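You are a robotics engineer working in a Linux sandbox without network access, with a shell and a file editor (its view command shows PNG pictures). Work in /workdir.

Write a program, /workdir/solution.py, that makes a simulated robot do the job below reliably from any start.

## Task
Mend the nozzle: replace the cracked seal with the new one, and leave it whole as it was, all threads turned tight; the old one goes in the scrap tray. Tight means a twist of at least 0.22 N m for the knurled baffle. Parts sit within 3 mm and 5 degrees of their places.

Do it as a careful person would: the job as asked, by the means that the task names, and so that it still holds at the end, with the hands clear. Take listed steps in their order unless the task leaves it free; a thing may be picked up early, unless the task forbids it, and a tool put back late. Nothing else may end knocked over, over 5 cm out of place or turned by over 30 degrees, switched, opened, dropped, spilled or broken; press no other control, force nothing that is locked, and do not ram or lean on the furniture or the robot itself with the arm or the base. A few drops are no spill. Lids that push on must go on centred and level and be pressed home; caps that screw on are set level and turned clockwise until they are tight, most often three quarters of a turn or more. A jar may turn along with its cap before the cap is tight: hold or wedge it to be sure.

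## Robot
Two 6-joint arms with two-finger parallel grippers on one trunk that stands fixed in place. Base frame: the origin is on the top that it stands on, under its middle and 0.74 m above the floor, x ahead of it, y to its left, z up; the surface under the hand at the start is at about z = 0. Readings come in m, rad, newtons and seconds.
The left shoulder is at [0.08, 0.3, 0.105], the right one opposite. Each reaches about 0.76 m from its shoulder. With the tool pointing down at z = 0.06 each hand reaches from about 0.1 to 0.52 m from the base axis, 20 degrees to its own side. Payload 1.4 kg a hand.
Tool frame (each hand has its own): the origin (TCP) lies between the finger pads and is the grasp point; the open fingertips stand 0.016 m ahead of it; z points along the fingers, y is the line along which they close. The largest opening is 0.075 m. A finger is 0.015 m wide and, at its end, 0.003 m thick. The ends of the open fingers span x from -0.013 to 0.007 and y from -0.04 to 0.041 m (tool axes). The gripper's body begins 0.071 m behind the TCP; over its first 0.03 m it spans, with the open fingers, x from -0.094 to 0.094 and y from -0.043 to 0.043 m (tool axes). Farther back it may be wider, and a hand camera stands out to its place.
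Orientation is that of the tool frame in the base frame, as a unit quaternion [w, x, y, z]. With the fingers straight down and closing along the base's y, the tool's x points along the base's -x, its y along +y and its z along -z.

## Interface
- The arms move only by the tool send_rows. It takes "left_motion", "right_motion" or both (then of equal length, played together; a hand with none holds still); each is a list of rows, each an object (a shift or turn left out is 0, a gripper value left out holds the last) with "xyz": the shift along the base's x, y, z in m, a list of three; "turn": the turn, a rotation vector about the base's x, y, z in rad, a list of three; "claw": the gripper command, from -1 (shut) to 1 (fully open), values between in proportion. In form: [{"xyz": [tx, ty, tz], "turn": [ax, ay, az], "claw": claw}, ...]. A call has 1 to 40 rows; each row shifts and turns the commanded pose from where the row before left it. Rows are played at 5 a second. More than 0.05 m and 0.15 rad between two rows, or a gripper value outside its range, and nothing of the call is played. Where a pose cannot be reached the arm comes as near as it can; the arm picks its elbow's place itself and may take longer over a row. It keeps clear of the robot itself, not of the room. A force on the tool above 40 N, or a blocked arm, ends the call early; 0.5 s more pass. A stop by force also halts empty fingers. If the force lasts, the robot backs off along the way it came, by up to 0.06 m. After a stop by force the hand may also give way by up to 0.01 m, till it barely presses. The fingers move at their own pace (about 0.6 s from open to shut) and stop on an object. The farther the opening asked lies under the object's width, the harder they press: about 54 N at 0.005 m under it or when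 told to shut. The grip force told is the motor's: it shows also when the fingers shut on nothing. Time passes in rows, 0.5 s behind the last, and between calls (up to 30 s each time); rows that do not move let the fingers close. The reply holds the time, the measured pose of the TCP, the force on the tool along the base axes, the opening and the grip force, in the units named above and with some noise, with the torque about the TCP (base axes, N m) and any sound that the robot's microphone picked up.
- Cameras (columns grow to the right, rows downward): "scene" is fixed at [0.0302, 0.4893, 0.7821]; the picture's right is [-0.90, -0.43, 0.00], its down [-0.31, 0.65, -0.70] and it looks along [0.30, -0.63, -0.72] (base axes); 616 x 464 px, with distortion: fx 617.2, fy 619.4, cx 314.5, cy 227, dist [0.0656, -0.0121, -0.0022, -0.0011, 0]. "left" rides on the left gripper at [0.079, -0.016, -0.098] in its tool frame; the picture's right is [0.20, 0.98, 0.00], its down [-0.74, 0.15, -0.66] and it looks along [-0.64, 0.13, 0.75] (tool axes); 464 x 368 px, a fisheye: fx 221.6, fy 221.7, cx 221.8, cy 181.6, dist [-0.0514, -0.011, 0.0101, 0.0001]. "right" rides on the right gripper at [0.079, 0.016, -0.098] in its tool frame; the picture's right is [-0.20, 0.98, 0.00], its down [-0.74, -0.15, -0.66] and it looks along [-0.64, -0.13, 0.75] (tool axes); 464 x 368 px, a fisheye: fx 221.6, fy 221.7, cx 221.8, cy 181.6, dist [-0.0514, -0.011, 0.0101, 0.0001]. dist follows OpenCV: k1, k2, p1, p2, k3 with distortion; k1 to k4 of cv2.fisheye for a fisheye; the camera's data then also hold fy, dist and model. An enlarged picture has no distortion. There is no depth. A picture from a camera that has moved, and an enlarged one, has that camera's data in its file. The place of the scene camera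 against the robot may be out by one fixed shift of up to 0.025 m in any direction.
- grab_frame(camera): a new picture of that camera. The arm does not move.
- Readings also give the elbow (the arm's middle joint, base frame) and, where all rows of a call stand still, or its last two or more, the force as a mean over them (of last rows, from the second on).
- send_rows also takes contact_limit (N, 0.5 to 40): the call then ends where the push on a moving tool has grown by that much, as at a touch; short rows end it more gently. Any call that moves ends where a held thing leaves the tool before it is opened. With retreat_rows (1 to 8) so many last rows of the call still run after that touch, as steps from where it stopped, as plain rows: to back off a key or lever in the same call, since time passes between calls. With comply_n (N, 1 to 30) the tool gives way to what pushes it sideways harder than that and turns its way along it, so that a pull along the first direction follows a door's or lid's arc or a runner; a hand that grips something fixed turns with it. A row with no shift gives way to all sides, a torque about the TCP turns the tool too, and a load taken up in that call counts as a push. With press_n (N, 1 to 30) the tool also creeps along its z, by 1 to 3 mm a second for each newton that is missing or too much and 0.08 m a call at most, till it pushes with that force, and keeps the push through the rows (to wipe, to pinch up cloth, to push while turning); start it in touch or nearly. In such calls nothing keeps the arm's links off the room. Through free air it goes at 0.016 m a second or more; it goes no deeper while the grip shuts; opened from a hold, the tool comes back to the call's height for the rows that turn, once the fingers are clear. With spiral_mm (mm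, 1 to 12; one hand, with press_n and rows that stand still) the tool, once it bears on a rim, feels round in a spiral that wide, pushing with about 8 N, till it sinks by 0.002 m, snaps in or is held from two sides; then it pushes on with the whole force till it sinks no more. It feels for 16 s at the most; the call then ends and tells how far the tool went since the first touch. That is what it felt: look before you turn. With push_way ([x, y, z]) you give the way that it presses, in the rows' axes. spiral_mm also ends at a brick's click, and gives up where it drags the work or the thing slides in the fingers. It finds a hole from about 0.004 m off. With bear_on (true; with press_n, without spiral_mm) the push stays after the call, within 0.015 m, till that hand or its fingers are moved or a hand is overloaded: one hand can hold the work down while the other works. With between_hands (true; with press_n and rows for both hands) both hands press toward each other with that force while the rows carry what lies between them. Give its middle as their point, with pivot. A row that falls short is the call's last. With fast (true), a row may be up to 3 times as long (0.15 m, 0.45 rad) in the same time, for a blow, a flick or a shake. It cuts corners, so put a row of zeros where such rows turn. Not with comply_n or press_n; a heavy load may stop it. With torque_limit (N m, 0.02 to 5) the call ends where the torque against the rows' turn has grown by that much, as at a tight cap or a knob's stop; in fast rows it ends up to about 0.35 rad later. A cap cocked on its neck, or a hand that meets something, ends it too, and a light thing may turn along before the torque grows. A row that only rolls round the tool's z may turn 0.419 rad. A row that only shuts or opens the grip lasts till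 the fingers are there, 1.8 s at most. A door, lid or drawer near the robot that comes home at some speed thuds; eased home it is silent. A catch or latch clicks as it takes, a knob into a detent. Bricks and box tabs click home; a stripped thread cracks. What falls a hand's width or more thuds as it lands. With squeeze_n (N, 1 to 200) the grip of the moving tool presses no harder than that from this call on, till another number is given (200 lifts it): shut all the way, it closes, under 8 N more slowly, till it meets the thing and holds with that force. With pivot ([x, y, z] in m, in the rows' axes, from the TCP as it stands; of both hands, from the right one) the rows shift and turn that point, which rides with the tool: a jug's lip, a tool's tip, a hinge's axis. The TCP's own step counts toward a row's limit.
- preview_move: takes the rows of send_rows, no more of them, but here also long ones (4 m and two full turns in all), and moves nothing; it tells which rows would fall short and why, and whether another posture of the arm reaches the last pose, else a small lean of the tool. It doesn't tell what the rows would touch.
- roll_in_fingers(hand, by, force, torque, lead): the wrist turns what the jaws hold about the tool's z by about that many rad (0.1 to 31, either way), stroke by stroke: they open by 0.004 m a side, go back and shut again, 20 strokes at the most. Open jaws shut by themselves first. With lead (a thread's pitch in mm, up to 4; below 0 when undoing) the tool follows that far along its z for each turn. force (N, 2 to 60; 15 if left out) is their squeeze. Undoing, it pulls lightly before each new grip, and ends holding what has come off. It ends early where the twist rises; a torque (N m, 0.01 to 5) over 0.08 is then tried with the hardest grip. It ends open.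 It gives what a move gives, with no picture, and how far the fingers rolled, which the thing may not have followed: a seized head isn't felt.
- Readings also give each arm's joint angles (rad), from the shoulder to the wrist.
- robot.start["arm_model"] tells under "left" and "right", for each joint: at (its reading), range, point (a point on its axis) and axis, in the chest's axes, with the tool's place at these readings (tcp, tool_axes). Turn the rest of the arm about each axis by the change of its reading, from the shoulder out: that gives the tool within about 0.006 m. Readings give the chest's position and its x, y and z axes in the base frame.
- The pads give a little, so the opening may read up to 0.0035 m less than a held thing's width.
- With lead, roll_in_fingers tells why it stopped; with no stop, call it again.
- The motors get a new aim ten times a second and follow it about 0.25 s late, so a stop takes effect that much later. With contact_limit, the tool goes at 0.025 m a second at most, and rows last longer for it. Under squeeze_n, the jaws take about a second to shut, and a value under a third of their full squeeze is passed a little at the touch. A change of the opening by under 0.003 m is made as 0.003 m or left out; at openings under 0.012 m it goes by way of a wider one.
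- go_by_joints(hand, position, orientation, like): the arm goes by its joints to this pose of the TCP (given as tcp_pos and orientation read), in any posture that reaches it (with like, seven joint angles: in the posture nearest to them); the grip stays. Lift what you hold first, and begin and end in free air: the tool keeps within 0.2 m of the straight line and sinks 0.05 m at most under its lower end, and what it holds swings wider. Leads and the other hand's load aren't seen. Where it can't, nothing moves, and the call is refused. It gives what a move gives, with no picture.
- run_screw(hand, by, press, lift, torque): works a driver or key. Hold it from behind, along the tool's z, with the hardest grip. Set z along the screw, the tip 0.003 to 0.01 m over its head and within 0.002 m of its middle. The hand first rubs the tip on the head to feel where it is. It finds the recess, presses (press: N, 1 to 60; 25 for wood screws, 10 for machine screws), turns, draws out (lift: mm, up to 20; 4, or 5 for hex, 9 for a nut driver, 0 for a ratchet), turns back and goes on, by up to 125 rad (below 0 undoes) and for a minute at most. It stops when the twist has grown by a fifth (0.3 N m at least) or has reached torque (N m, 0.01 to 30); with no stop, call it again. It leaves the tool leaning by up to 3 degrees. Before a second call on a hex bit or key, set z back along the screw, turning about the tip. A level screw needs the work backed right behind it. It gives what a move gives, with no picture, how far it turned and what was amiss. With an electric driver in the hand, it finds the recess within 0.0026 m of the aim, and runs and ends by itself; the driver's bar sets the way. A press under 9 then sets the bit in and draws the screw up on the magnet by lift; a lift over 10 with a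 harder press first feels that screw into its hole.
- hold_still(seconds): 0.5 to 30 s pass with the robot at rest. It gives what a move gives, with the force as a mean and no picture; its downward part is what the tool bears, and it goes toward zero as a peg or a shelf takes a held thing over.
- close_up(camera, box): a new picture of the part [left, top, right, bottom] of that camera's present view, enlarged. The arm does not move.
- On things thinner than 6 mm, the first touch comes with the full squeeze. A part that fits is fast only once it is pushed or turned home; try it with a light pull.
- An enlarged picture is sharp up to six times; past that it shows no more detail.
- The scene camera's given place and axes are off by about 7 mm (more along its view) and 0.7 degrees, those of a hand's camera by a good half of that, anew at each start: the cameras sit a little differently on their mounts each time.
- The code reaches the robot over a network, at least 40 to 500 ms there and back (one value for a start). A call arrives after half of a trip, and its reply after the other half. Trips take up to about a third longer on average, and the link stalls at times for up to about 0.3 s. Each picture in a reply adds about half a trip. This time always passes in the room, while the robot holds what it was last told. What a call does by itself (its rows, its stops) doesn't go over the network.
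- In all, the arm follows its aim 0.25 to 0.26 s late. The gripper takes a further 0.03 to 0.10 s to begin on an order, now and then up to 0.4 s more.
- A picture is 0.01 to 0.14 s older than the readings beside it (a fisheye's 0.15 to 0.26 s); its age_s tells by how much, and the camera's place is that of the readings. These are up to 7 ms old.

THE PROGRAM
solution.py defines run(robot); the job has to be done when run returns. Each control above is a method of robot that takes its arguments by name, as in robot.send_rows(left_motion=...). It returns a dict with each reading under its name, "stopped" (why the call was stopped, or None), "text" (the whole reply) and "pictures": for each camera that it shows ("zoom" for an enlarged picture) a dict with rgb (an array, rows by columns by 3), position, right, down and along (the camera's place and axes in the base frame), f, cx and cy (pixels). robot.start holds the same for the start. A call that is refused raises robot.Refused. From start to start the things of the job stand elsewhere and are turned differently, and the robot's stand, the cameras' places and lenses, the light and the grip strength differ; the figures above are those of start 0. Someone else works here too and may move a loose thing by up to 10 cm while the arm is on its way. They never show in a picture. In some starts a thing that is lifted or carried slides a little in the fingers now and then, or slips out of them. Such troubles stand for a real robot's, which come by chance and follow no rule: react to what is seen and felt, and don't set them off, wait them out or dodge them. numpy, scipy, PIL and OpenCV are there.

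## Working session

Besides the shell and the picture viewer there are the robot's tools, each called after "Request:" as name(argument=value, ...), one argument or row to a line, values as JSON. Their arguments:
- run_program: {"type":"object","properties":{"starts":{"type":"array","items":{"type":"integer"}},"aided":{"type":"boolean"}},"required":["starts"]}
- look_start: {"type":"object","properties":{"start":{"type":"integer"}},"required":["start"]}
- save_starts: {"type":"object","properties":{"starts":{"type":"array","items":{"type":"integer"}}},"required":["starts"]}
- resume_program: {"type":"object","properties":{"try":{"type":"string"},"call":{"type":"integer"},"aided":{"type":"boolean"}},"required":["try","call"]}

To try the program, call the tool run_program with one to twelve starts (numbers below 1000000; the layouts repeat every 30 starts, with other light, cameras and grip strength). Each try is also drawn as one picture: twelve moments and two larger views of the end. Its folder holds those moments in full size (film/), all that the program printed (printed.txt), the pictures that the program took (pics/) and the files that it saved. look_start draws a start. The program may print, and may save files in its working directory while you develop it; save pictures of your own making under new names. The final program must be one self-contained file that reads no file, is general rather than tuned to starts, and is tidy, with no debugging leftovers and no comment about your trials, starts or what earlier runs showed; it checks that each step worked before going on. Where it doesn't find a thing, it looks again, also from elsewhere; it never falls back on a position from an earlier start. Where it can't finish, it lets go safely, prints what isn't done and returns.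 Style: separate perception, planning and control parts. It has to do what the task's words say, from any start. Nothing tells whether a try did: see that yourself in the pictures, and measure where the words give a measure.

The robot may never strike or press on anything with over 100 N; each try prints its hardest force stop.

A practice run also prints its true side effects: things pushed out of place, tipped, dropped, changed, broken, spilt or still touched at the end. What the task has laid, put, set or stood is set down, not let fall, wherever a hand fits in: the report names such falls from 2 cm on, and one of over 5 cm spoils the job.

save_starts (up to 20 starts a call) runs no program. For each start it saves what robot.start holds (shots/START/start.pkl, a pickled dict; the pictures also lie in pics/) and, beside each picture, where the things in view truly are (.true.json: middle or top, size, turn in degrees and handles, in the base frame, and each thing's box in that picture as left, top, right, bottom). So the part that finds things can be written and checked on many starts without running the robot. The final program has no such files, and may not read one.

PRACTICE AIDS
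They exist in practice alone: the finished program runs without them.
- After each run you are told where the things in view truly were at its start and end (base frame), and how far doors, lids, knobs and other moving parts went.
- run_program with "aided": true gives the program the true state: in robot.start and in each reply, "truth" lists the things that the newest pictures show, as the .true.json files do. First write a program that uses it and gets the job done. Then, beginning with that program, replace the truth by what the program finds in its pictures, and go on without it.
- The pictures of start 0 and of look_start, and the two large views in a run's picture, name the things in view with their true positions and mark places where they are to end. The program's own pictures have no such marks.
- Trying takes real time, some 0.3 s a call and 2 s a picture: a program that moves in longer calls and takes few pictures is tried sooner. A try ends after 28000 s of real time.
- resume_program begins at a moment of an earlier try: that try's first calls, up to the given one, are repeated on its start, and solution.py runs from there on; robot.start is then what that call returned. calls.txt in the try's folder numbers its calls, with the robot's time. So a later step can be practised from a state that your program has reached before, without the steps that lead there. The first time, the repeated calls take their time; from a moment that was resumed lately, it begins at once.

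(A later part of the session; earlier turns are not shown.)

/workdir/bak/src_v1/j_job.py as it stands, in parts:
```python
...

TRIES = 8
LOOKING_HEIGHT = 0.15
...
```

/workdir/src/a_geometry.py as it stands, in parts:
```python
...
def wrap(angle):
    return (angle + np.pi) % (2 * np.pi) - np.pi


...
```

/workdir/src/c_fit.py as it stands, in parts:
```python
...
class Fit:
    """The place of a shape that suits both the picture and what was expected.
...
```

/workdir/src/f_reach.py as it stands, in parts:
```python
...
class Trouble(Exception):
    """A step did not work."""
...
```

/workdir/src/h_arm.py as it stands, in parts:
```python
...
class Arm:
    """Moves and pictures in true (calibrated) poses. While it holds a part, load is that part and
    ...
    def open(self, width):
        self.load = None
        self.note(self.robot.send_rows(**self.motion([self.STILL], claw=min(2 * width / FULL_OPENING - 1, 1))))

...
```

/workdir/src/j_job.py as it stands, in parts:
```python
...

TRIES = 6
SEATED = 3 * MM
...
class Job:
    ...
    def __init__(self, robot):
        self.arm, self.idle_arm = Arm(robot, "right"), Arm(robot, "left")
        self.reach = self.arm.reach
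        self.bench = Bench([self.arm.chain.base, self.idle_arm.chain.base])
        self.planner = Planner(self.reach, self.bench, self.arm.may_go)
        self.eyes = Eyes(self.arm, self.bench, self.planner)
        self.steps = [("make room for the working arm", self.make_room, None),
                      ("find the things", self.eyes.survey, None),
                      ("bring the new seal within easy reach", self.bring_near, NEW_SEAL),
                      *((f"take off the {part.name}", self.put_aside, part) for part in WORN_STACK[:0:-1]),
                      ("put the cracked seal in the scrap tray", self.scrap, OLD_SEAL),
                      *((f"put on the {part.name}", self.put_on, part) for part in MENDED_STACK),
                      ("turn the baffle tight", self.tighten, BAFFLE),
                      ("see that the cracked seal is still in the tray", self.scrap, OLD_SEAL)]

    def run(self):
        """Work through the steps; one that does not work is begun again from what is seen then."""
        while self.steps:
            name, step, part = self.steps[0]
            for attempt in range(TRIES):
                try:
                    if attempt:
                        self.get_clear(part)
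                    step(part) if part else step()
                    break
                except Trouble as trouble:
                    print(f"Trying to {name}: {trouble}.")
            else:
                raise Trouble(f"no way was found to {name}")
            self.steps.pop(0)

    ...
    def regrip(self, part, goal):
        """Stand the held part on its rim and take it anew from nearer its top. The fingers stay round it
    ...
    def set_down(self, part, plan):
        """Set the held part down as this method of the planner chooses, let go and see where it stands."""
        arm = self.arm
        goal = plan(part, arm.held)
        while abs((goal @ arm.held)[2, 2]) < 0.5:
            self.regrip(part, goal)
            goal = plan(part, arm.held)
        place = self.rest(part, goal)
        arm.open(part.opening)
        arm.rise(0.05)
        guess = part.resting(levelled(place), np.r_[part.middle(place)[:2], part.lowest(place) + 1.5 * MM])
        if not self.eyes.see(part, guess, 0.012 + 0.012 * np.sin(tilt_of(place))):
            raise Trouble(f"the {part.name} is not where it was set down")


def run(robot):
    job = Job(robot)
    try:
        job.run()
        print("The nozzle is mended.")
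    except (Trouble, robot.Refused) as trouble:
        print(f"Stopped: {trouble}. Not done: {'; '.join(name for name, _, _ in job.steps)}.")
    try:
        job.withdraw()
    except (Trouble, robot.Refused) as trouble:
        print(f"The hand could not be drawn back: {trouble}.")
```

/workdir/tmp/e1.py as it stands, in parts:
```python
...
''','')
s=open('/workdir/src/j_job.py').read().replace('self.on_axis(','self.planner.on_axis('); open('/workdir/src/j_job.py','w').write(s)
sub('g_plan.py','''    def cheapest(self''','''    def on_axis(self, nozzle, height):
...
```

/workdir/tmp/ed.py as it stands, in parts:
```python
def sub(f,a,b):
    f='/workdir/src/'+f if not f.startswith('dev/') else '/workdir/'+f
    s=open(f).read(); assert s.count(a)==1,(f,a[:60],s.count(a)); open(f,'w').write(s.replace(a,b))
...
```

```bash
cd /workdir && cat src/g_plan.py src/h_arm.py
```

```text
# ======================================================================================
# Planning, part 2: what stands where, and where the hand and the parts can go
# ======================================================================================

ROOM = 0.012
LEANS = np.arange(-180, 180, 5) * DEG
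STRONGEST_LEAN = 52 * DEG
TURNS = np.arange(-180, 180, 15) * DEG
WIDEST_ROLL = 106 * DEG


def signed_gap(beyond):
    return np.linalg.norm(np.maximum(beyond, 0), axis=-1) + np.minimum(beyond.max(-1), 0)


def box_gap(points, place, low, high):
    local = apply(inv(place), points)
    return signed_gap(np.maximum(np.array(low) - local, local - high))


def post_gap(points, place, radius, top):
    local = apply(inv(place), points)
    return signed_gap(np.stack([np.hypot(local[..., 0], local[..., 1]) - radius, abs(local[..., 2] - top / 2) - top / 2], -1))


def tray_gap(points, place):
    """Distance to the tray's walls."""
    local = apply(inv(place), points)
    from_wall = abs(signed_gap(abs(local[..., :2]) - TRAY_SIZE[:2] / 2 + TRAY_TAPER)) - TRAY_TAPER
    return signed_gap(np.stack([from_wall, local[..., 2] - TRAY_SIZE[2]], -1))


def hand_points(opening):
    """Points on the outside of the fingers, the gripper's body, its camera and the wrist, in the tool frame."""
    finger = np.array([(7, 36, -57), (7, 8, -12), (7, 3, 16), (-6, 3, 16), (-40, 10, -23), (-95, 25, -50),
                       (-95, 0, -50), (-40, 0, -23), (-6, 0, 16), (7, 0, 16)]) * MM
    body = np.array([(20, 45, -71), (-94, 45, -71), (-94, -45, -71), (20, -45, -71), (20, 16, -110), (88, 16, -92),
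                     (88, 30, -92), (102, 30, -108), (102, 2, -108), (88, 2, -92)]) * MM
    lines = [beside(finger, opening, -1), beside(finger, opening, 1), body]
    points = [np.linspace(a, b, int(np.linalg.norm(b - a) / 0.012) + 2) for line in lines for a, b in zip(line, line[1:])]
    wrist = [polar((0, 0), radius, turn, z) for radius, z in ((0.035, -0.13), (0.08, -0.18), (0.07, -0.27)) for turn in TURNS[::3]]
    return np.vstack(points + wrist)


class Bench:
    """What is known of the table: the nozzle and the parts on its stem, the places of the loose things,
    and spots where something unseen was in the way."""

    def __init__(self, shoulders):
        self.shoulders = [shift(*point[:2]) for point in shoulders]
        self.nozzle, self.leaflet = None, None
        self.stack = list(WORN_STACK)
        self.places = {}
        self.barred = []

    def board(self):
        return self.leaflet @ pose(rot(Y * LEAFLET_LEAN))

    def gap_to_robot(self, points):
        right, left = self.shoulders
        gaps = [box_gap(points, place, (-0.04, -0.105, -1), (0.04, 0.105, 0.01)) for place in (right, left)]
        return np.min(gaps + [post_gap(points, place, 0.06, 1) for place in (right, left, np.eye(4))], 0)

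    def gap_to_leaflet(self, points):
        if self.leaflet is None:
            return np.full(points.shape[:-1], np.inf)
        half = LEAFLET_WIDTH / 2 + 0.015
        return box_gap(points, self.board(), (-0.003, -half, 0), (0.2, half, LEAFLET_LENGTH))

    def gap_to_nozzle(self, points):
        boxes = [((-0.07, -0.05, -1), (0.07, 0.05, 0.006)), ((0, -0.012, -1), (0.113, 0.012, 0.033)),
                 ((-0.065, -0.038, -1), (-0.055, 0.038, 0.022)),
                 ((-0.06, -0.038, -1), (0, -0.028, 0.028)), ((-0.06, 0.028, -1), (0, 0.038, 0.028))]
        posts = [(0.027, 0.036), (0.015, STEM_TOP), (0.004, STUD_TOP)]
        posts += [(part.radius, part.seat + part.height) for part in self.stack]
        return np.min([box_gap(points, self.nozzle, *box) for box in boxes]
                      + [post_gap(points, self.nozzle, *post) for post in posts], 0)

    def gap(self, points, but=None):
        """The distance from each point to the nearest thing, the table aside."""
        gaps = [self.gap_to_robot(points), self.gap_to_leaflet(points)]
        if self.nozzle is not None:
            gaps.append(self.gap_to_nozzle(points))
        for thing, place in self.places.items():
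            if thing is not but:
                gaps.append(tray_gap(points, place) if thing is TRAY else
                            post_gap(points, place, thing.radius, thing.height))
        return np.min(gaps, 0)

    def chances(self, thing):
        """How well each cell of the table might hold a lost thing: a part may also have fallen on the plate."""
        free = self.gap(TABLE + Z * 0.005) > 0.3 * thing.radius
        on_plate = (apply(inv(self.nozzle), TABLE)[..., :2] ** 2).sum(-1)
        return np.where(free, 1.0, 0.4 * (thing is not TRAY) * (on_plate > 0.035 ** 2) * (on_plate < 0.12 ** 2))

    def in_tray(self, part):
        if part not in self.places:
            return False
        place = inv(self.places[TRAY]) @ self.places[part]
        return np.all(abs(part.middle(place)[:2]) < TRAY_SIZE[:2] / 2 - 0.01) and part.lowest(place) < TRAY_FLOOR + 0.008

    def depth_on_table(self, points):
        """How far each point lies inside the ring of things that are known to stand on the table."""
        feet = [corners(place, 0.036, 0.1, 0, 0) for place in self.shoulders] + [corners(self.nozzle, 0.07, 0.05, 0, 0)]
        feet += [corners(place, 0.06, 0.045, 0, 0) if thing is TRAY else place[None, :3, 3]
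                 for thing, place in self.places.items()]
        if self.leaflet is not None:
            feet.append(corners(self.leaflet, 0, LEAFLET_WIDTH / 2 - 0.03, 0, 0))
        sides = ConvexHull(np.vstack(feet)[:, :2]).equations
        return -(points[..., :2] @ sides[:, :2].T + sides[:, 2]).max(-1)


def grasp_on(part, place, turn=0.0, lean=0.0):
    """The tool's pose on a part, turned about the part's axis and leaned about the line that the fingers
    close along. The fingertips reach past the part's waist, but stay above what it rests on."""
    tips = place @ hand_at(Z * part.waist, turn, lean) @ shift(0.001, 0, 0.01)
    too_low = part.lowest(place) + 2 * MM - (tips[2, 3] - 0.007 * abs(tips[2, 0]))
    return shift(z=max(too_low, 0)) @ tips @ inv(FINGERTIPS)


class Planner:
    """Chooses the hand's poses for looking, taking and setting down. may_go tells whether the robot
    would let the arm go to a pose."""

    def __init__(self, reach, bench, may_go):
        self.reach, self.bench, self.may_go = reach, bench, may_go

    def roll(self, T):
        return abs(wrap(yaw_of_hand(T) - self.reach.bearing(T)))

    def on_axis(self, nozzle, height):
        """A place on the stem's axis that faces away from the shoulder."""
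        return nozzle @ upright(Z * height, self.reach.bearing(nozzle) - heading(nozzle[:3, 0]))

    def cheapest(self, options, part, floor):
        """Of these (cost, tool pose) pairs, the best pose in reach; want of room adds to the cost."""
        hand, asked = hand_points(part.opening), 0
        body, way_down = hand[:, 2] < -0.02, Z * np.array([0, 0.02, 0.05, 0.09])[:, None, None]
        queue = sorted((cost, False, k, T) for k, (cost, T) in enumerate(options))
        while queue and asked < 60:
            cost, measured, k, T = heapq.heappop(queue)
            if not measured:
                points = apply(T, hand)
                if self.roll(T) < WIDEST_ROLL and points[body, 2].min() > floor + 3 * MM:
                    room = self.bench.gap(points + way_down, but=part).min()
                    if room > -3 * MM:
                        heapq.heappush(queue, (cost + 200 * max(ROOM - room, 0), True, k, T))
            elif self.reach.allows(T) and self.reach.allows(shift(z=0.015) @ T):
                asked += 1
                if self.may_go(T):
                    return T
        raise Trouble(f"there is no room for the hand with the {part.name}")

    def grasp(self, part, place, turns=TURNS):
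        """How to take a loose part: from its top as nearly as can be, and as the hand held it before."""
        options, steepest = [], STRONGEST_LEAN if abs(place[2, 2]) > 0.5 else 32 * DEG
        for turn, lean in itertools.product(turns, LEANS):
            T = grasp_on(part, place, turn, lean)
            tilt = tilt_of(T @ FINGERS_DOWN)
            if tilt < steepest and abs(T[2, 1]) < 0.17:
                options.append((8 * abs(lean) + tilt + 0.3 * self.roll(T) + 0.4 * abs(turn) * (place[2, 2] > 0.99), T))
        return self.cheapest(options, part, min(part.lowest(place), 0.008))

    def laying(self, part, held, spots):
        """The tool's pose that rests the held part on one of these (cost, spot): on its foot if the hand can
        lean so far, else squarely on its rim, else on its top. It may come down on a face edge first."""
        options, square = [], wrap(lean_on(held) + np.arange(4) * np.pi / 2)
        for lean in (lean for lean in [*square, *LEANS] if abs(lean) < STRONGEST_LEAN):
            place = part.resting(hand_at(np.zeros(3), 0, lean) @ held, np.zeros(3))
            quarters = round(tilt_of(place) / (np.pi / 2))
            askew = abs(tilt_of(place) - quarters * np.pi / 2)
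            quarters %= 2 if part is OLD_SEAL else 3
            if askew < (6 if quarters == 1 else 45) * DEG:
                for yaw, (cost, spot) in itertools.product(TURNS[::2], spots):
                    roll = abs(wrap(yaw - heading(spot - self.reach.base)))
                    if roll < WIDEST_ROLL:
                        options.append((cost + 8 * quarters + 6 * askew + 0.4 * roll, upright(spot, yaw) @ place @ inv(held)))
        return self.cheapest(options, part, spots[0][1][2])

    def parking(self, part, held):
        """The tool's pose that stands the held part on a free spot of the table: near the nozzle, and
        well away from the robot's body and the table's edges."""
        bench, base = self.bench, self.reach.base
        spots = TABLE[::4, ::4].reshape(-1, 3)
        distance = np.linalg.norm((spots - base)[:, :2], axis=1)
        spots = spots[(distance > 0.17) & (distance < 0.42)]
        gap = bench.gap(spots + Z * 0.005) - part.radius
        if TRAY in bench.places:
            gap = np.minimum(gap, box_gap(spots, bench.places[TRAY], -TRAY_SIZE / 2, TRAY_SIZE / 2) - part.radius)
        for spot in bench.barred:
            gap = np.minimum(gap, np.linalg.norm((spots - spot)[:, :2], axis=1) - 0.05 - part.radius)
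        depth = bench.depth_on_table(spots) - part.radius
        cost = (3 * np.linalg.norm(spots - bench.nozzle[:3, 3], axis=1) + 5 * np.maximum(0.2 - bench.gap_to_robot(spots), 0)
                + 60 * np.maximum(0.04 - gap, 0) + 60 * np.maximum(0.025 - depth, 0))
        usable = [i for i in np.argsort(cost) if gap[i] > 0.012 and depth[i] > 0]
        if not usable:
            raise Trouble(f"there is no free spot for the {part.name}")
        return self.laying(part, held, [(cost[i], spots[i]) for i in usable[:40] + usable[40:400:8]])

    def scrapping(self, part, held):
        """The tool's pose that lays the held part in the tray."""
        return self.laying(part, held, [(10 * abs(x), apply(self.bench.places[TRAY], (x, 0, TRAY_FLOOR))) for x in (-0.02, 0, 0.02)])

    def has_room(self, T):
        return self.bench.gap(apply(T, hand_points(FULL_OPENING))).min() > ROOM and self.may_go(T)

    def lookout(self, place, height=TRAVEL_HEIGHT):
        """A pose from which the camera sees a place, kept back from the leaflet."""
        bearing, distance = self.reach.bearing(place), self.reach.distance(place)
        for radius in np.arange(np.clip(distance - 0.02, 0.17, 0.5), 0.15, -0.02):
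            T = self.reach.leaned(hand_at(polar(self.reach.base, radius, bearing, height), bearing))
            if self.has_room(T):
                break
        return T


# ======================================================================================
# Control, part 1: the arm with its camera
# ======================================================================================

class Arm:
    """Moves and pictures in true (calibrated) poses. While it holds a part, load is that part and
    held its place in the tool frame."""

    STILL = np.zeros(6)

    def __init__(self, robot, side):
        self.robot, self.side = robot, side
        self.chain = Chain(robot.start, side)
        self.load, self.held = None, None
        self.note(robot.start)
        self.fisheye = View(robot.start["pictures"][side])
        self.calibration = Calibration(self.chain, self.q, inv(self.read) @ self.fisheye.pose)
        self.reach = Reach(self.calibration)

    def note(self, reply):
        w, x, y, z = reply[self.side + "_orientation"]
        self.read = pose(Rotation.from_quat([x, y, z, w]).as_matrix(), reply[self.side + "_tcp_pos"])
        self.q = np.array(reply[self.side + "_joint angles"])[self.chain.used]
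        self.opening = reply[self.side + "_finger_gap"]
        self.force = np.array(reply[self.side + "_force"])
        self.torque = np.array(reply[self.side + "_torque"])
        self.refused = "out of reach" in reply["text"]
        self.stopped = bool(reply["stopped"]) or self.refused
        self.reply = reply
        if self.load and not self.grips(self.load):
            part, self.load = self.load, None
            raise Trouble(f"the {part.name} is not between the fingers")

    def grips(self, part):
        return -6 * MM < self.opening - 2 * part.radius < 3 * MM

    @property
    def tool(self):
        return self.calibration.tool(self.read, self.q)

    @property
    def camera(self):
        return self.tool @ self.calibration.mount()

    def motion(self, steps, **more):
        rows = [{"xyz": [float(v) for v in step[:3]], "turn": [float(v) for v in step[3:]], **more} for step in steps]
        return {self.side + "_motion": rows}

    def steps_through(self, path, stride, swing):
        """The shifts and turns, in the readings' terms, that lead through these poses."""
        steps, here, last = [], self.tool, self.read
        for goal in path:
            d = gap_between(here, goal)
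            n = int(np.ceil(max(np.linalg.norm(d[:3]) / stride, np.linalg.norm(d[3:]) / swing) - 1e-6))
            for k in range(1, n + 1):
                q = self.calibration.joints_for(blend(here, goal, k / n))
                if q is None:
                    q = self.calibration.joints_for(self.reach.leaned(blend(here, goal, k / n)))
                steps.append(gap_between(last, self.chain.tool_at(q)))
                last = self.chain.tool_at(q)
            here = goal
        return steps

    def route(self, goal):
        return self.reach.route(self.tool, goal, direct=self.load is not None)

    def may_go(self, goal):
        """Whether the way to a pose keeps clear of the robot's body and its other arm."""
        try:
            steps = self.steps_through(self.route(goal)[::-3][::-1], 0.3, 1.0)
        except Trouble:
            return False
        return "fall short" not in self.robot.preview_move(**self.motion(steps or [self.STILL]))["text"]

    def follow(self, path, stride=0.03, swing=0.13, fast=False, **limits):
        """Go through these poses in straight lines. Tells whether no limit stopped the arm."""
        steps = self.steps_through(path, stride, swing) + [self.STILL]
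        for first in range(0, len(steps), 40):
            self.note(self.robot.send_rows(**self.motion(steps[first:first + 40]), fast=fast, **limits))
            if self.refused or self.stopped and not limits:
                raise Trouble("the arm was stopped on its way")
            if self.stopped:
                return False
        return True

    def travel(self, goal):
        self.follow(self.route(goal), stride=0.025 if self.load else 0.04)

    def approach(self, goal):
        self.follow([goal], stride=0.015)

    def settle(self, goal, within=1.2 * MM):
        """Go to a pose and work off what friction leaves over."""
        for _ in range(4):
            miss = gap_between(self.tool, goal)
            size = np.linalg.norm(miss[:5] * [1, 1, 0.5, 0.04, 0.04])
            if size < within:
                break
            self.follow([goal if size > 3 * MM else blend(self.tool, goal, 0.7)], stride=0.01)

    def lower(self, goal, force=12):
        """Go down to a pose, or till something bars the way, and then bear on that only lightly.
        Tells by how much it fell short."""
        beyond = 0.0
        for _ in range(8):
            before = self.tool[2, 3]
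            free = self.follow([goal], stride=0.005, contact_limit=force)
            short = self.tool[2, 3] - goal[2, 3]
            beyond = beyond + short if free else 0.0
            if short < 2.5 * MM or before - self.tool[2, 3] < MM:
                break
        if beyond > 4 * MM:
            self.follow([shift(z=beyond - 3 * MM) @ self.tool], stride=0.005)
        return short

    def rise(self, height):
        """Go straight up by this much; at the end of its reach, the hand leans."""
        levels = np.linspace(0, height, int(height / 0.015) + 2)[1:]
        self.follow([self.reach.leaned(shift(z=z) @ self.tool) for z in levels], stride=0.008)

    def open(self, width):
        self.load = None
        self.note(self.robot.send_rows(**self.motion([self.STILL], claw=min(2 * width / FULL_OPENING - 1, 1))))

    def grip(self, part, place, squeeze=None):
        """Shut the fingers on a part that lies at this place."""
        for _ in range(3):
            self.note(self.robot.send_rows(**self.motion([self.STILL] * 3, claw=-1), squeeze_n=squeeze or part.squeeze))
            if self.opening < 2 * part.radius + MM:
                break
        if not self.grips(part):
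            raise Trouble(f"the fingers did not get hold of the {part.name}")
        self.load, self.held = part, inv(self.tool) @ place
        self.held[1, 3] -= part.middle(self.held)[1]

    def look(self, points=None, fingers=False):
        """A picture from the hand: the whole view, or enlarged to these points of the base frame.
        The fingers are blanked out unless they are asked for."""
        if points is None:
            picture = self.robot.grab_frame(camera=self.side)["pictures"][self.side]
        else:
            uv = self.fisheye.pixels(apply(inv(self.camera), points))
            size = np.array([self.fisheye.width, self.fisheye.height])
            middle = np.clip((uv.min(0) + uv.max(0)) / 2, 60, size - 60)
            half = np.clip(np.ptp(uv, axis=0).max() / 2 + 6, 40, 125)
            box = [int(v) for v in (*np.maximum(middle - half, 0), *np.minimum(middle + half, size))]
            picture = self.robot.close_up(camera=self.side, box=box)["pictures"]["zoom"]
        view = View(picture)
        self.read = view.pose @ inv(self.calibration.given_mount)
        view.pose = self.camera
        for side in () if fingers else (-1, 1):
            view.block(apply(self.tool, beside(np.vstack([FINGER, FINGER_ROOT]), self.opening, side)))
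        return view
```

```bash
cd /workdir && cat src/i_eyes.py dev/wrap.py dev/t7.py dev/res.py
```

```text
# ======================================================================================
# Control, part 2: looking about
# ======================================================================================

SURE = 0.45
LOOKING_HEIGHT = 0.15
LOOKOUTS = [(0.21, 0.3, 8), (0.21, 1.1, 8), (0.21, -0.5, 8), (0.17, 0.7, 0), (0.17, -0.1, 0), (0.17, 1.35, 0),
            (0.17, -0.9, 0), (0.26, 0.7, 25), (0.26, -0.1, 25), (0.26, 1.3, 25), (0.26, -0.9, 25), (0.21, -1.6, 8)]
NOZZLE_VIEWS = [(-0.04, 0.165, 0), (-0.02, 0.16, -1), (-0.02, 0.16, 1), (-0.10, 0.10, 0), (0, 0.15, 0)]


class Eyes:
    """Takes the camera where it is needed and keeps the bench up to date with what it shows."""

    def __init__(self, arm, bench, planner):
        self.arm, self.bench, self.planner = arm, bench, planner
        self.calibration, self.reach = arm.calibration, arm.reach

    def lookouts(self):
        """Wide pictures, from one lookout after another."""
        for radius, bearing, lean in LOOKOUTS:
            goal = self.reach.leaned(hand_at(polar(self.reach.base, radius, bearing, 0.19), bearing, lean * DEG))
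            if self.planner.has_room(goal):
                self.arm.travel(goal)
                yield self.arm.look()

    def survey(self):
        """Calibrate the arm on its own fingers and on the nozzle, and find the other things."""
        self.find_nozzle()
        self.learn_from_nozzle()
        lookouts = self.lookouts()
        views = list(itertools.islice(lookouts, 3))
        leaflet, strength = find_board(views, LEAFLET_WIDTH, LEAFLET_LEAN, self.bench.nozzle[:3, 3])
        if strength > 0.2:
            self.bench.leaflet = leaflet
        for thing in (TRAY, NEW_SEAL):
            self.find(thing, views)

    def learn_from_fingers(self):
        arm, predict = self.arm, self.calibration.fingers_seen
        view = arm.look(apply(arm.tool, np.vstack([beside(FINGER[:5], arm.opening, side) for side in (-1, 1)])), True)
        expected, spread = self.calibration.expect(predict)
        fit = fit_around(view, fingers_shape(arm.opening), view.pose @ expected, spread, 0.007, enough=0.85)
        if fit.score > SURE:
            self.calibration.learn(predict, fit)
        return fit.score > SURE

    def find_nozzle(self):
        fingers_known = False
        for view in self.lookouts():
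            fingers_known = fingers_known or self.learn_from_fingers()
            view.pose = self.arm.camera
            starts = [upright(p, yaw) for p in likely_places(view, NOZZLE, 1.0, 2) for yaw in TURNS]
            spread = spread_of(0.03, 0.015, 3 * DEG, 0.2)
            fit = best_of((Fit(view, NOZZLE.shape, start, spread, 0.012) for start in starts), 0.7)
            if fingers_known and fit and fit.score > 0.55:
                self.calibration.first_nozzle = upright(fit.place[:3, 3] * [1, 1, 0], heading(fit.place[:3, 0]))
                self.calibration.learn(self.calibration.nozzle_seen(self.arm.read, self.arm.q), fit)
                self.bench.nozzle = self.calibration.nozzle()
                return
        raise Trouble("the nozzle was not found")

    def learn_from_nozzle(self):
        good = 0
        for back, height, roll in NOZZLE_VIEWS:
            bearing = self.reach.bearing(self.bench.nozzle)
            self.arm.travel(self.reach.leaned(hand_at(polar(self.bench.nozzle[:3, 3], back, bearing, height), bearing + roll)))
            fit = self.fit_nozzle(self.nozzle_picture(), WORN_STACK, 0.008)
            if fit.score > SURE:
                self.calibration.learn(self.calibration.nozzle_seen(self.arm.read, self.arm.q), fit)
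                self.bench.nozzle, good = self.calibration.nozzle(), good + 1
        if good < 3:
            raise Trouble("the nozzle could not be measured")

    def nozzle_picture(self):
        points = [corners(self.bench.nozzle, 0.07, 0.05, 0, 0), corners(self.bench.nozzle, 0.02, 0.02, 0.1, 0.125)]
        if self.arm.load:
            points.append(self.outline_of(self.arm.load, self.arm.tool @ self.arm.held))
        return self.arm.look(np.vstack(points))

    def outline_of(self, thing, place, margin=0.0):
        return corners(place, thing.radius + margin, thing.radius + margin, -margin / 2, thing.height + margin / 2)

    def load_cover(self):
        return [(self.arm.load.shape, self.arm.tool @ self.arm.held)] if self.arm.load else []

    def nozzle_cover(self):
        return [(nozzle_shape(self.bench.stack), self.bench.nozzle)]

    def fit_nozzle(self, view, stack, step=0.003):
        expected, spread = self.calibration.expect(self.calibration.nozzle_seen(self.arm.read, self.arm.q))
        return fit_around(view, nozzle_shape(stack), view.pose @ expected, spread, step, 2, 0.65, self.load_cover())

    def see_load(self, view=None):
        """Measure where the held part sits between the fingers: it may have slid or swung there."""
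        arm, part = self.arm, self.arm.load
        view = view or arm.look(self.outline_of(part, arm.tool @ arm.held, 0.005))
        middle = shift(*part.middle(arm.held))
        slides = sorted(itertools.product((0, -0.004, 0.004, -0.008, 0.008), repeat=2), key=np.linalg.norm)
        starts = (arm.tool @ middle @ pose(rot(Y * swing * DEG), (x, 0, z)) @ inv(middle) @ arm.held
                  for swing in (0, -12, 12, -24, 24) for x, z in slides)
        fit = best_of((Fit(view, part.shape, start, spread_of(0.003, 0.003, 3 * DEG)) for start in starts), 0.7)
        if fit.score > SURE:
            arm.held = inv(arm.tool) @ fit.place

    def see_nozzle(self):
        """The nozzle's place as it looks from here; a held part is measured in the same picture."""
        view = self.nozzle_picture()
        if self.arm.load:
            self.see_load(view)
        fit = self.fit_nozzle(view, self.bench.stack)
        if fit.score < 0.4:
            raise Trouble("the nozzle cannot be made out")
        return fit.place

    def on_stem(self, part):
        """Go to look at the stem: the nozzle's place, and this part's as the uppermost on it or None."""
        below = [other for other in self.bench.stack if other is not part]
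        self.arm.travel(self.reach.leaned(self.planner.on_axis(self.bench.nozzle, LOOKING_HEIGHT) @ FINGERS_DOWN))
        view = self.nozzle_picture()
        nozzle = self.fit_nozzle(view, below + [part]).place
        seat, cover = nozzle @ shift(z=part.seat), [(Shape([Lathe(STEM)]), nozzle)] * (part is not BAFFLE)
        starts = (seat @ shift(z=z) for z in np.arange(0, STUD_TOP + 0.002 - part.seat, 0.004))
        fit = best_of((Fit(view, part.shape, start, spread_of(0.001, 0.004, DEG), cover=cover) for start in starts), 0.7)
        if part is FLOW_RING and fit.score < 0.7:
            seal = Fit(view, below[-1].shape, nozzle @ shift(z=below[-1].seat), spread_of(0.001, 0.002, DEG), cover=cover)
            return nozzle, seat if seal.score < 0.35 else None
        return (nozzle, fit.place) if fit.score > SURE else (nozzle, None)

    def keep(self, thing, fit):
        """Keep a loose thing's place if the fit is good and not a fit to something else. Tells whether it was."""
        self.bench.places.pop(thing, None)
        if fit.score > SURE and self.bench.gap(thing.middle(fit.place)) > -2 * MM:
            self.bench.places[thing] = fit.place
        return thing in self.bench.places

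    def see(self, thing, guess, span=0.012):
        """Measure a loose thing near this place from where the hand is. Tells whether it is there."""
        view, cover = self.arm.look(self.outline_of(thing, guess, span + 0.005)), self.load_cover()
        if thing is TRAY:
            guesses = (guess @ upright((0, 0, 0), turn) for turn in np.arange(0, 180, 15) * DEG)
            spread = spread_of(span, 0.0015, 0.6 * DEG, 0.15)
            return self.keep(thing, best_of((fit_around(view, thing.shape, g, spread, 0.007, cover=cover) for g in guesses), 0.7))
        return self.keep(thing, fit_part(view, thing, guess, span, cover))

    def see_any_way_up(self, part, spot):
        """Tells whether a part rests near this spot; how it lies is measured too."""
        patches = likely_places(self.arm.look(), part, np.linalg.norm(TABLE - spot, axis=-1) < 0.03, 1)
        if not patches or apart(patches[0], self.arm.camera[:3, 3]) > 0.3:
            return False
        view = self.arm.look(self.outline_of(part, upright(patches[0]), 0.025))
        guesses = (part.resting(attitude, patches[0]) for attitude in attitudes(0, 180, 20, 90, 160))
        fit = fit_any_way_up(view, part, guesses, 0.022, self.nozzle_cover())
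        return fit.evidence > (10 if lies_flat(fit.place) else 25) and self.keep(part, fit)

    def find(self, thing, views=()):
        """Look for a loose thing, in these pictures first, and measure its place from nearby."""
        bench = self.bench
        bench.places.pop(thing, None)
        weight = bench.chances(thing) * (np.linalg.norm(TABLE - self.reach.base, axis=-1) < 0.68)
        for view in itertools.chain(views, self.lookouts()):
            if bench.leaflet is not None:
                view.block(apply(bench.board(), [(0, y * LEAFLET_WIDTH / 2, z * LEAFLET_LENGTH)
                                                 for y, z in ((-1, 0), (1, 0), (1, 1), (-1, 1))]))
            for spot in likely_places(view, thing, weight):
                guess = upright(spot, heading(spot - self.reach.base))
                self.arm.travel(self.planner.lookout(guess))
                if self.see(thing, guess, 0.02) if thing is TRAY else self.see_any_way_up(thing, spot):
                    return
                weight = weight * (np.linalg.norm(TABLE - spot, axis=-1) > 0.012)
        raise Trouble(f"the {thing.name} was not found")

    def visit(self, thing):
        """Go to see a loose thing where it was last, and look for it if it has gone."""
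        if thing in self.bench.places:
            self.arm.travel(self.planner.lookout(self.bench.places[thing]))
            if self.see(thing, self.bench.places[thing]):
                return
        self.find(thing, [self.arm.look()])

    def see_cocked(self, part):
        """Tells whether a part hangs askew on the top of the stem."""
        top = apply(self.bench.nozzle, Z * STEM_TOP)
        view = self.arm.look(self.outline_of(part, upright(top), 0.025))
        guesses = (pose(attitude[:3, :3], top + Z * height) @ shift(z=-part.height / 2)
                   for attitude in attitudes(15, 35, 145, 165) for height in (0, part.height))
        fit = fit_any_way_up(view, part, guesses, 0.014, self.nozzle_cover())
        if fit.score > 0.6 and fit.evidence > 35 and np.linalg.norm(part.middle(fit.place) - top - Z * 0.01) < 0.025:
            self.bench.places[part] = fit.place
        return part in self.bench.places

    def locate(self, part):
        """Look for a part whose place is not known: on the stem, and else on the table."""
        bench = self.bench
        if part not in bench.stack and part not in bench.places:
            views = [self.arm.look()]
            if self.on_stem(part)[1] is not None:
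                bench.stack.append(part)
            elif not self.see_cocked(part):
                self.find(part, views + [self.arm.look()])




# ---------------------------------------------------------------- development only
import pickle, time, traceback, sys
np.set_printoptions(precision=2,suppress=True,linewidth=200)
FITS=[]; LOG=open('dev.txt','w'); TRUTH={}; CLOCK=[0,0]; JOB=[]; LIMIT=[1100]
def note(*a):
    LOG.write(f"[{CLOCK[0]:3d} {CLOCK[1]:6.1f}] "+' '.join(str(x) for x in a)+'\n'); LOG.flush()
def dump(): pickle.dump(FITS,open('log.pkl','wb'))
def extra(r): return [l for l in r['text'].split('\n') if l and not l.startswith(('left_','right_','chest','time_s','right joints','left joints','truth'))]
def show(a,tag='',ref=None):
    T=a.tool; p=T[:3,3] if ref is None else T[:3,3]-ref
    note(f"{tag:10s} p{(p*1000).round(1)} tilt{(T[:2,2]/DEG).round(1)} yaw {yaw_of_hand(T)/DEG:.1f} f{a.force} tq{a.torque} gap {a.opening*1000:.1f} gf {a.reply[a.side+'_grasp_force']}",*[e[:400] for e in extra(a.reply)])
def true_of(name):
    t=TRUTH.get(name)
    return t and f"true{(np.array([*t['centre'][:2],t['foot_top_z'][0]])*1000).round()} yaw {t['yaw']} tilt {t['tilt']}"
def brief(T): return f"{(T[:3,3]*1000).round(1)} tilt{(T[:2,2]/DEG).round(1)} yaw {heading(T[:3,0])/DEG:.0f}"
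class Spy:
    def __init__(s,r): s.r=r; s.start=r.start; s.Refused=r.Refused
    def __getattr__(s,k):
        f=getattr(s.r,k)
        def g(**kw):
            if CLOCK[1]>LIMIT[0]: raise RuntimeError('dev time limit')
            r=f(**kw); CLOCK[0]+=1; CLOCK[1]=r.get('time_s',CLOCK[1])
            if k in('grab_frame','close_up'):
                TRUTH.update({t['name']:t for t in r.get('truth') or [] if 'centre' in t})
            elif k=='preview_move':
                if 'fall short' in r['text']: note('   preview',r['text'][28:90])
            elif extra(r) and not r['stopped']: note('   text',[e[:160] for e in extra(r)])
            elif r['stopped']: note('   stop',k,{a:b for a,b in kw.items() if 'motion' not in a},[e[:60] for e in extra(r)],'z',r['right_tcp_pos'][2],'f',r['right_force'],'gap',r['right_finger_gap'])
            return r
        return g
def spy(cls,name,after):
    f=getattr(cls,name)
    def g(self,*a,**k):
        r=f(self,*a,**k); after(self,r,*a,**k); return r
    setattr(cls,name,g)
def announce(cls,name):
    f=getattr(cls,name)
    def g(self,*a,**k):
        note('==',name,*[x.name for x in a if isinstance(x,Thing)])
        try: return f(self,*a,**k)
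        except Trouble as e:
            if not hasattr(e,'said'): note('!!',name,e,'gap',JOB[0].arm.opening); e.said=1
            raise
    setattr(cls,name,g)
def on_look(a,v,*x,**k):
    v.entry=dict(tag=sys._getframe(2).f_code.co_name+'/'+sys._getframe(3).f_code.co_name,call=CLOCK[0],pic={**v.lens,'rgb':cv2.imencode('.png',v.rgb)[1]},blocked=np.packbits(v.blocked),cam=v.pose,tool=a.tool,gap=a.opening,read=a.read,q=a.q,held=a.held if a.load else None,load=a.load and a.load.name,fits=[],truth=dict(TRUTH),n=len(FITS))
    FITS.append(v.entry)
spy(Arm,'look',on_look)
_init=Fit.__init__
def init(self,view,shape,*a,**k): _init(self,view,shape,*a,**k); self.view=view; self.shape=shape
Fit.__init__=init
def record(b):
    if b is not None and hasattr(b.view,'entry'):
        name=next((t.name for t in WORN_STACK+[NEW_SEAL,TRAY] if t.shape is b.shape),'nozzle' if b.shape.lathes else 'fingers')
        b.view.entry['fits'].append(dict(uv=b.uv,shown=b.shown,support=b.support,place=b.place,score=b.score,name=name))
        note(f"   fit #{b.view.entry['n']} {name} {b.score:.2f}",brief(b.place),f'T{tilt_of(b.place)/DEG:.0f}',true_of(name) or '')
    return b
_best=best_of
def best_of(fits,enough=1.0):
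    b=_best(fits,enough)
    return b if sys._getframe(2).f_code.co_name in('<genexpr>','fit_any_way_up') else record(b)
_any=fit_any_way_up
def fit_any_way_up(*a,**k): return record(_any(*a,**k))
for n in ('put_aside','scrap','put_on','tighten','take_off','pick_up','set_down','regrip','slide_on','get_clear','unscrew','withdraw'): announce(Job,n)
for n in ('find',): announce(Eyes,n)
_cheap=Planner.cheapest
def cheap(self,options,part,floor):
    t=time.process_time(); T=_cheap(self,options,part,floor); t=time.process_time()-t
    if t>1.5 or tilt_of(T@FINGERS_DOWN)>.3: note(f'   plan {len(options)} cpu {t:.1f}',brief(T@FINGERS_DOWN))
    return T
Planner.cheapest=cheap
spy(Arm,'grip',lambda a,r,*x,**k:show(a,'grip'))
spy(Arm,'lower',lambda a,r,*x,**k:show(a,f'short {r*1000:.1f}'))
spy(Eyes,'see_load',lambda e,r,*x:note('   held',brief(FINGERS_DOWN@e.arm.held)))
spy(Eyes,'survey',lambda e,r:note('   dq',e.calibration.state[:6]/DEG,'nozzle',brief(e.bench.nozzle),true_of('flow ring'),'leaflet',e.bench.leaflet is not None and brief(e.bench.leaflet),true_of('leaflet')))
_jinit=Job.__init__
def jinit(self,r): _jinit(self,r); JOB.append(self)
Job.__init__=jinit
_run=run
def after_job(job): pass
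def run(robot):
    t=time.process_time()
    try: _run(Spy(robot)); after_job(JOB[0])
    except Exception: print(traceback.format_exc()[-900:])
    finally: dump(); print(f'calls {CLOCK[0]} pics {len(FITS)} sim {CLOCK[1]:.0f} cpu {time.process_time()-t:.0f}')
# drop injection: open the fingers part way through some carries
LIMIT[0]=2500
def _inject():
    follow=Arm.follow; state=dict(rng=None,seen=set())
    def g(arm,path,stride=0.03,swing=0.13,fast=False,**limits):
        if state['rng'] is None: state['rng']=np.random.default_rng(int(abs(arm.q.sum())*1e6)+SEED)
        rng=state['rng']
        if arm.load and stride==0.025:
            key=(arm.load.name,JOB[0].steps[0][0] if JOB[0].steps else '')
            if key not in state['seen']:
                state['seen'].add(key)
                if rng.random()<RATE:
                    steps=arm.steps_through(path,stride,swing); high=0; z=arm.read[2,3]
                    for high,s in enumerate(steps):
                        z+=s[2]
                        if z>.15: break
                    k=min(high+int(rng.integers(1,5)),len(steps))
                    rows=arm.motion(steps[:k+1]+[arm.STILL]*5); r=rows['right_motion']
                    ax=unit(np.r_[rng.normal(size=2),0])
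                    for row in r[max(k-2,0):k+1]: row['turn']=list(np.array(row['turn'])*.3+ax*.2)
                    for row in r[k:]: row['claw']=1
                    arm.robot.send_rows(**rows,fast=True); note('>>>> dropped',key)
                    arm.note(arm.robot.send_rows(**arm.motion([arm.STILL]*5,claw=-1)))
        return follow(arm,path,stride,swing,fast,**limits)
    Arm.follow=g
_inject()
# usage: res.py run  -> troubles per start
import sys,glob,re
for d in sorted(glob.glob(f'/workdir/runs/{sys.argv[1]}_*')):
    L=open(d+'/dev.txt').read().split('\n'); want=False; out=[]; prev=''
    for l in L:
        if '>>>>' in l or '!!' in l:
            if l[13:60]!=prev: out.append(l[:120])
            prev=l[13:60]; want=True
        elif want and ('== pick_up' in l or '== take_off' in l): out.append('    '+re.sub(r'tilt\[.*?\] yaw \S+ ','',last[16:170])); want=False
        if ' fit ' in l: last=l
    if out: print('##',d.split('/')[-1]); print('\n'.join(out))
```

```bash
cd /workdir && cat tmp/ed.py && python3 - <<'E'
import re,sys
sys.path.insert(0,'tmp')
p='src/j_job.py'; s=open(p).read()
s=re.sub(r'\n +show\(arm.*','',s); s=re.sub(r'\n +note\("   twists".*','',s)
s=s.replace('''        self.arm, self.idle_arm = Arm(robot, "right"), Arm(robot, "left")
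''','''        self.arm, self.idle_arm = Arm(robot, "right"), Arm(robot, "left")
''')
s=s.replace('''        goal = plan(part, arm.held)
        while abs((goal @ arm.held)[2, 2]) < 0.5:
            self.regrip(part, goal)
            goal = plan(part, arm.held)
''','''        for _ in range(TRIES):
            goal = plan(part, arm.held)
            if abs((goal @ arm.held)[2, 2]) > 0.5:
                break
            self.regrip(part, goal)
        else:
            raise Trouble(f"the {part.name} cannot be turned upright")
''')
s=s.replace('TRIES = 6','TRIES = 8')
s=s.replace('except (Trouble, robot.Refused) as trouble','except Trouble as trouble')
open(p,'w').write(s)
p='src/h_arm.py'; s=open(p).read()
s=s.replace('        self.reply = reply\n','')
s=s.replace('''    def grips(self, part):''','''    def call(self, control, **arguments):
        try:
            return getattr(self.robot, control)(**arguments)
        except self.robot.Refused as refusal:
            raise Trouble(f"the robot refused a call ({refusal})") from refusal

    def grips(self, part):''')
s=s.replace('self.robot.preview_move(','self.call("preview_move", ').replace('self.robot.send_rows(','self.call("send_rows", ')
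s=s.replace('self.robot.grab_frame(','self.call("grab_frame", ').replace('self.robot.close_up(','self.call("close_up", ')
open(p,'w').write(s)
p='dev/wrap.py'; s=open(p).read()
s=s.replace("_init=Fit.__init__","_note=Arm.note\ndef anote(a,r): a.reply=r; _note(a,r)\nArm.note=anote\n_init=Fit.__init__",1)
s=s.replace("LIMIT=[1100]","LIMIT=[2500]")
open(p,'w').write(s)
E
cat src/*.py > tmp/final.py; python3 -m pyflakes tmp/final.py; python3 -m pycodestyle --max-line-length=120 tmp/final.py | head -40; awk 'length>120 {print FILENAME": "FNR": "length}' src/*.py; grep -n "self.call" src/h_arm.py
```

```text
def sub(f,a,b):
    f='/workdir/src/'+f if not f.startswith('dev/') else '/workdir/'+f
    s=open(f).read(); assert s.count(a)==1,(f,a[:60],s.count(a)); open(f,'w').write(s.replace(a,b))
def between(f,a,b,new):
    """replace from the start of a up to (not including) b"""
    f='/workdir/src/'+f if not f.startswith('dev/') else '/workdir/'+f
    s=open(f).read(); assert s.count(a)==1,(f,a[:60],s.count(a)); i=s.index(a); j=s.index(b,i+1) if b else len(s)
    open(f,'w').write(s[:i]+new+s[j:])
src/d_search.py: 20: 121
src/d_search.py: 72: 121
src/f_reach.py: 64: 121
src/f_reach.py: 149: 123
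src/g_plan.py: 23: 126
src/g_plan.py: 40: 122
src/g_plan.py: 41: 131
src/g_plan.py: 100: 121
src/g_plan.py: 177: 126
src/g_plan.py: 193: 124
src/g_plan.py: 202: 133
src/h_arm.py: 133: 122
src/i_eyes.py: 67: 127
src/i_eyes.py: 124: 121
src/i_eyes.py: 126: 122
src/i_eyes.py: 143: 130
78:        return "fall short" not in self.call("preview_move", **self.motion(steps or [self.STILL]))["text"]
84:            self.note(self.call("send_rows", **self.motion(steps[first:first + 40]), fast=fast, **limits))
128:        self.note(self.call("send_rows", **self.motion([self.STILL], claw=min(2 * width / FULL_OPENING - 1, 1))))
133:            self.note(self.call("send_rows", **self.motion([self.STILL] * 3, claw=-1), squeeze_n=squeeze or part.squeeze))
145:            picture = self.call("grab_frame", camera=self.side)["pictures"][self.side]
152:            picture = self.call("close_up", camera=self.side, box=box)["pictures"]["zoom"]
python3.13: No module named pyflakes
python3.13: No module named pycodestyle
```

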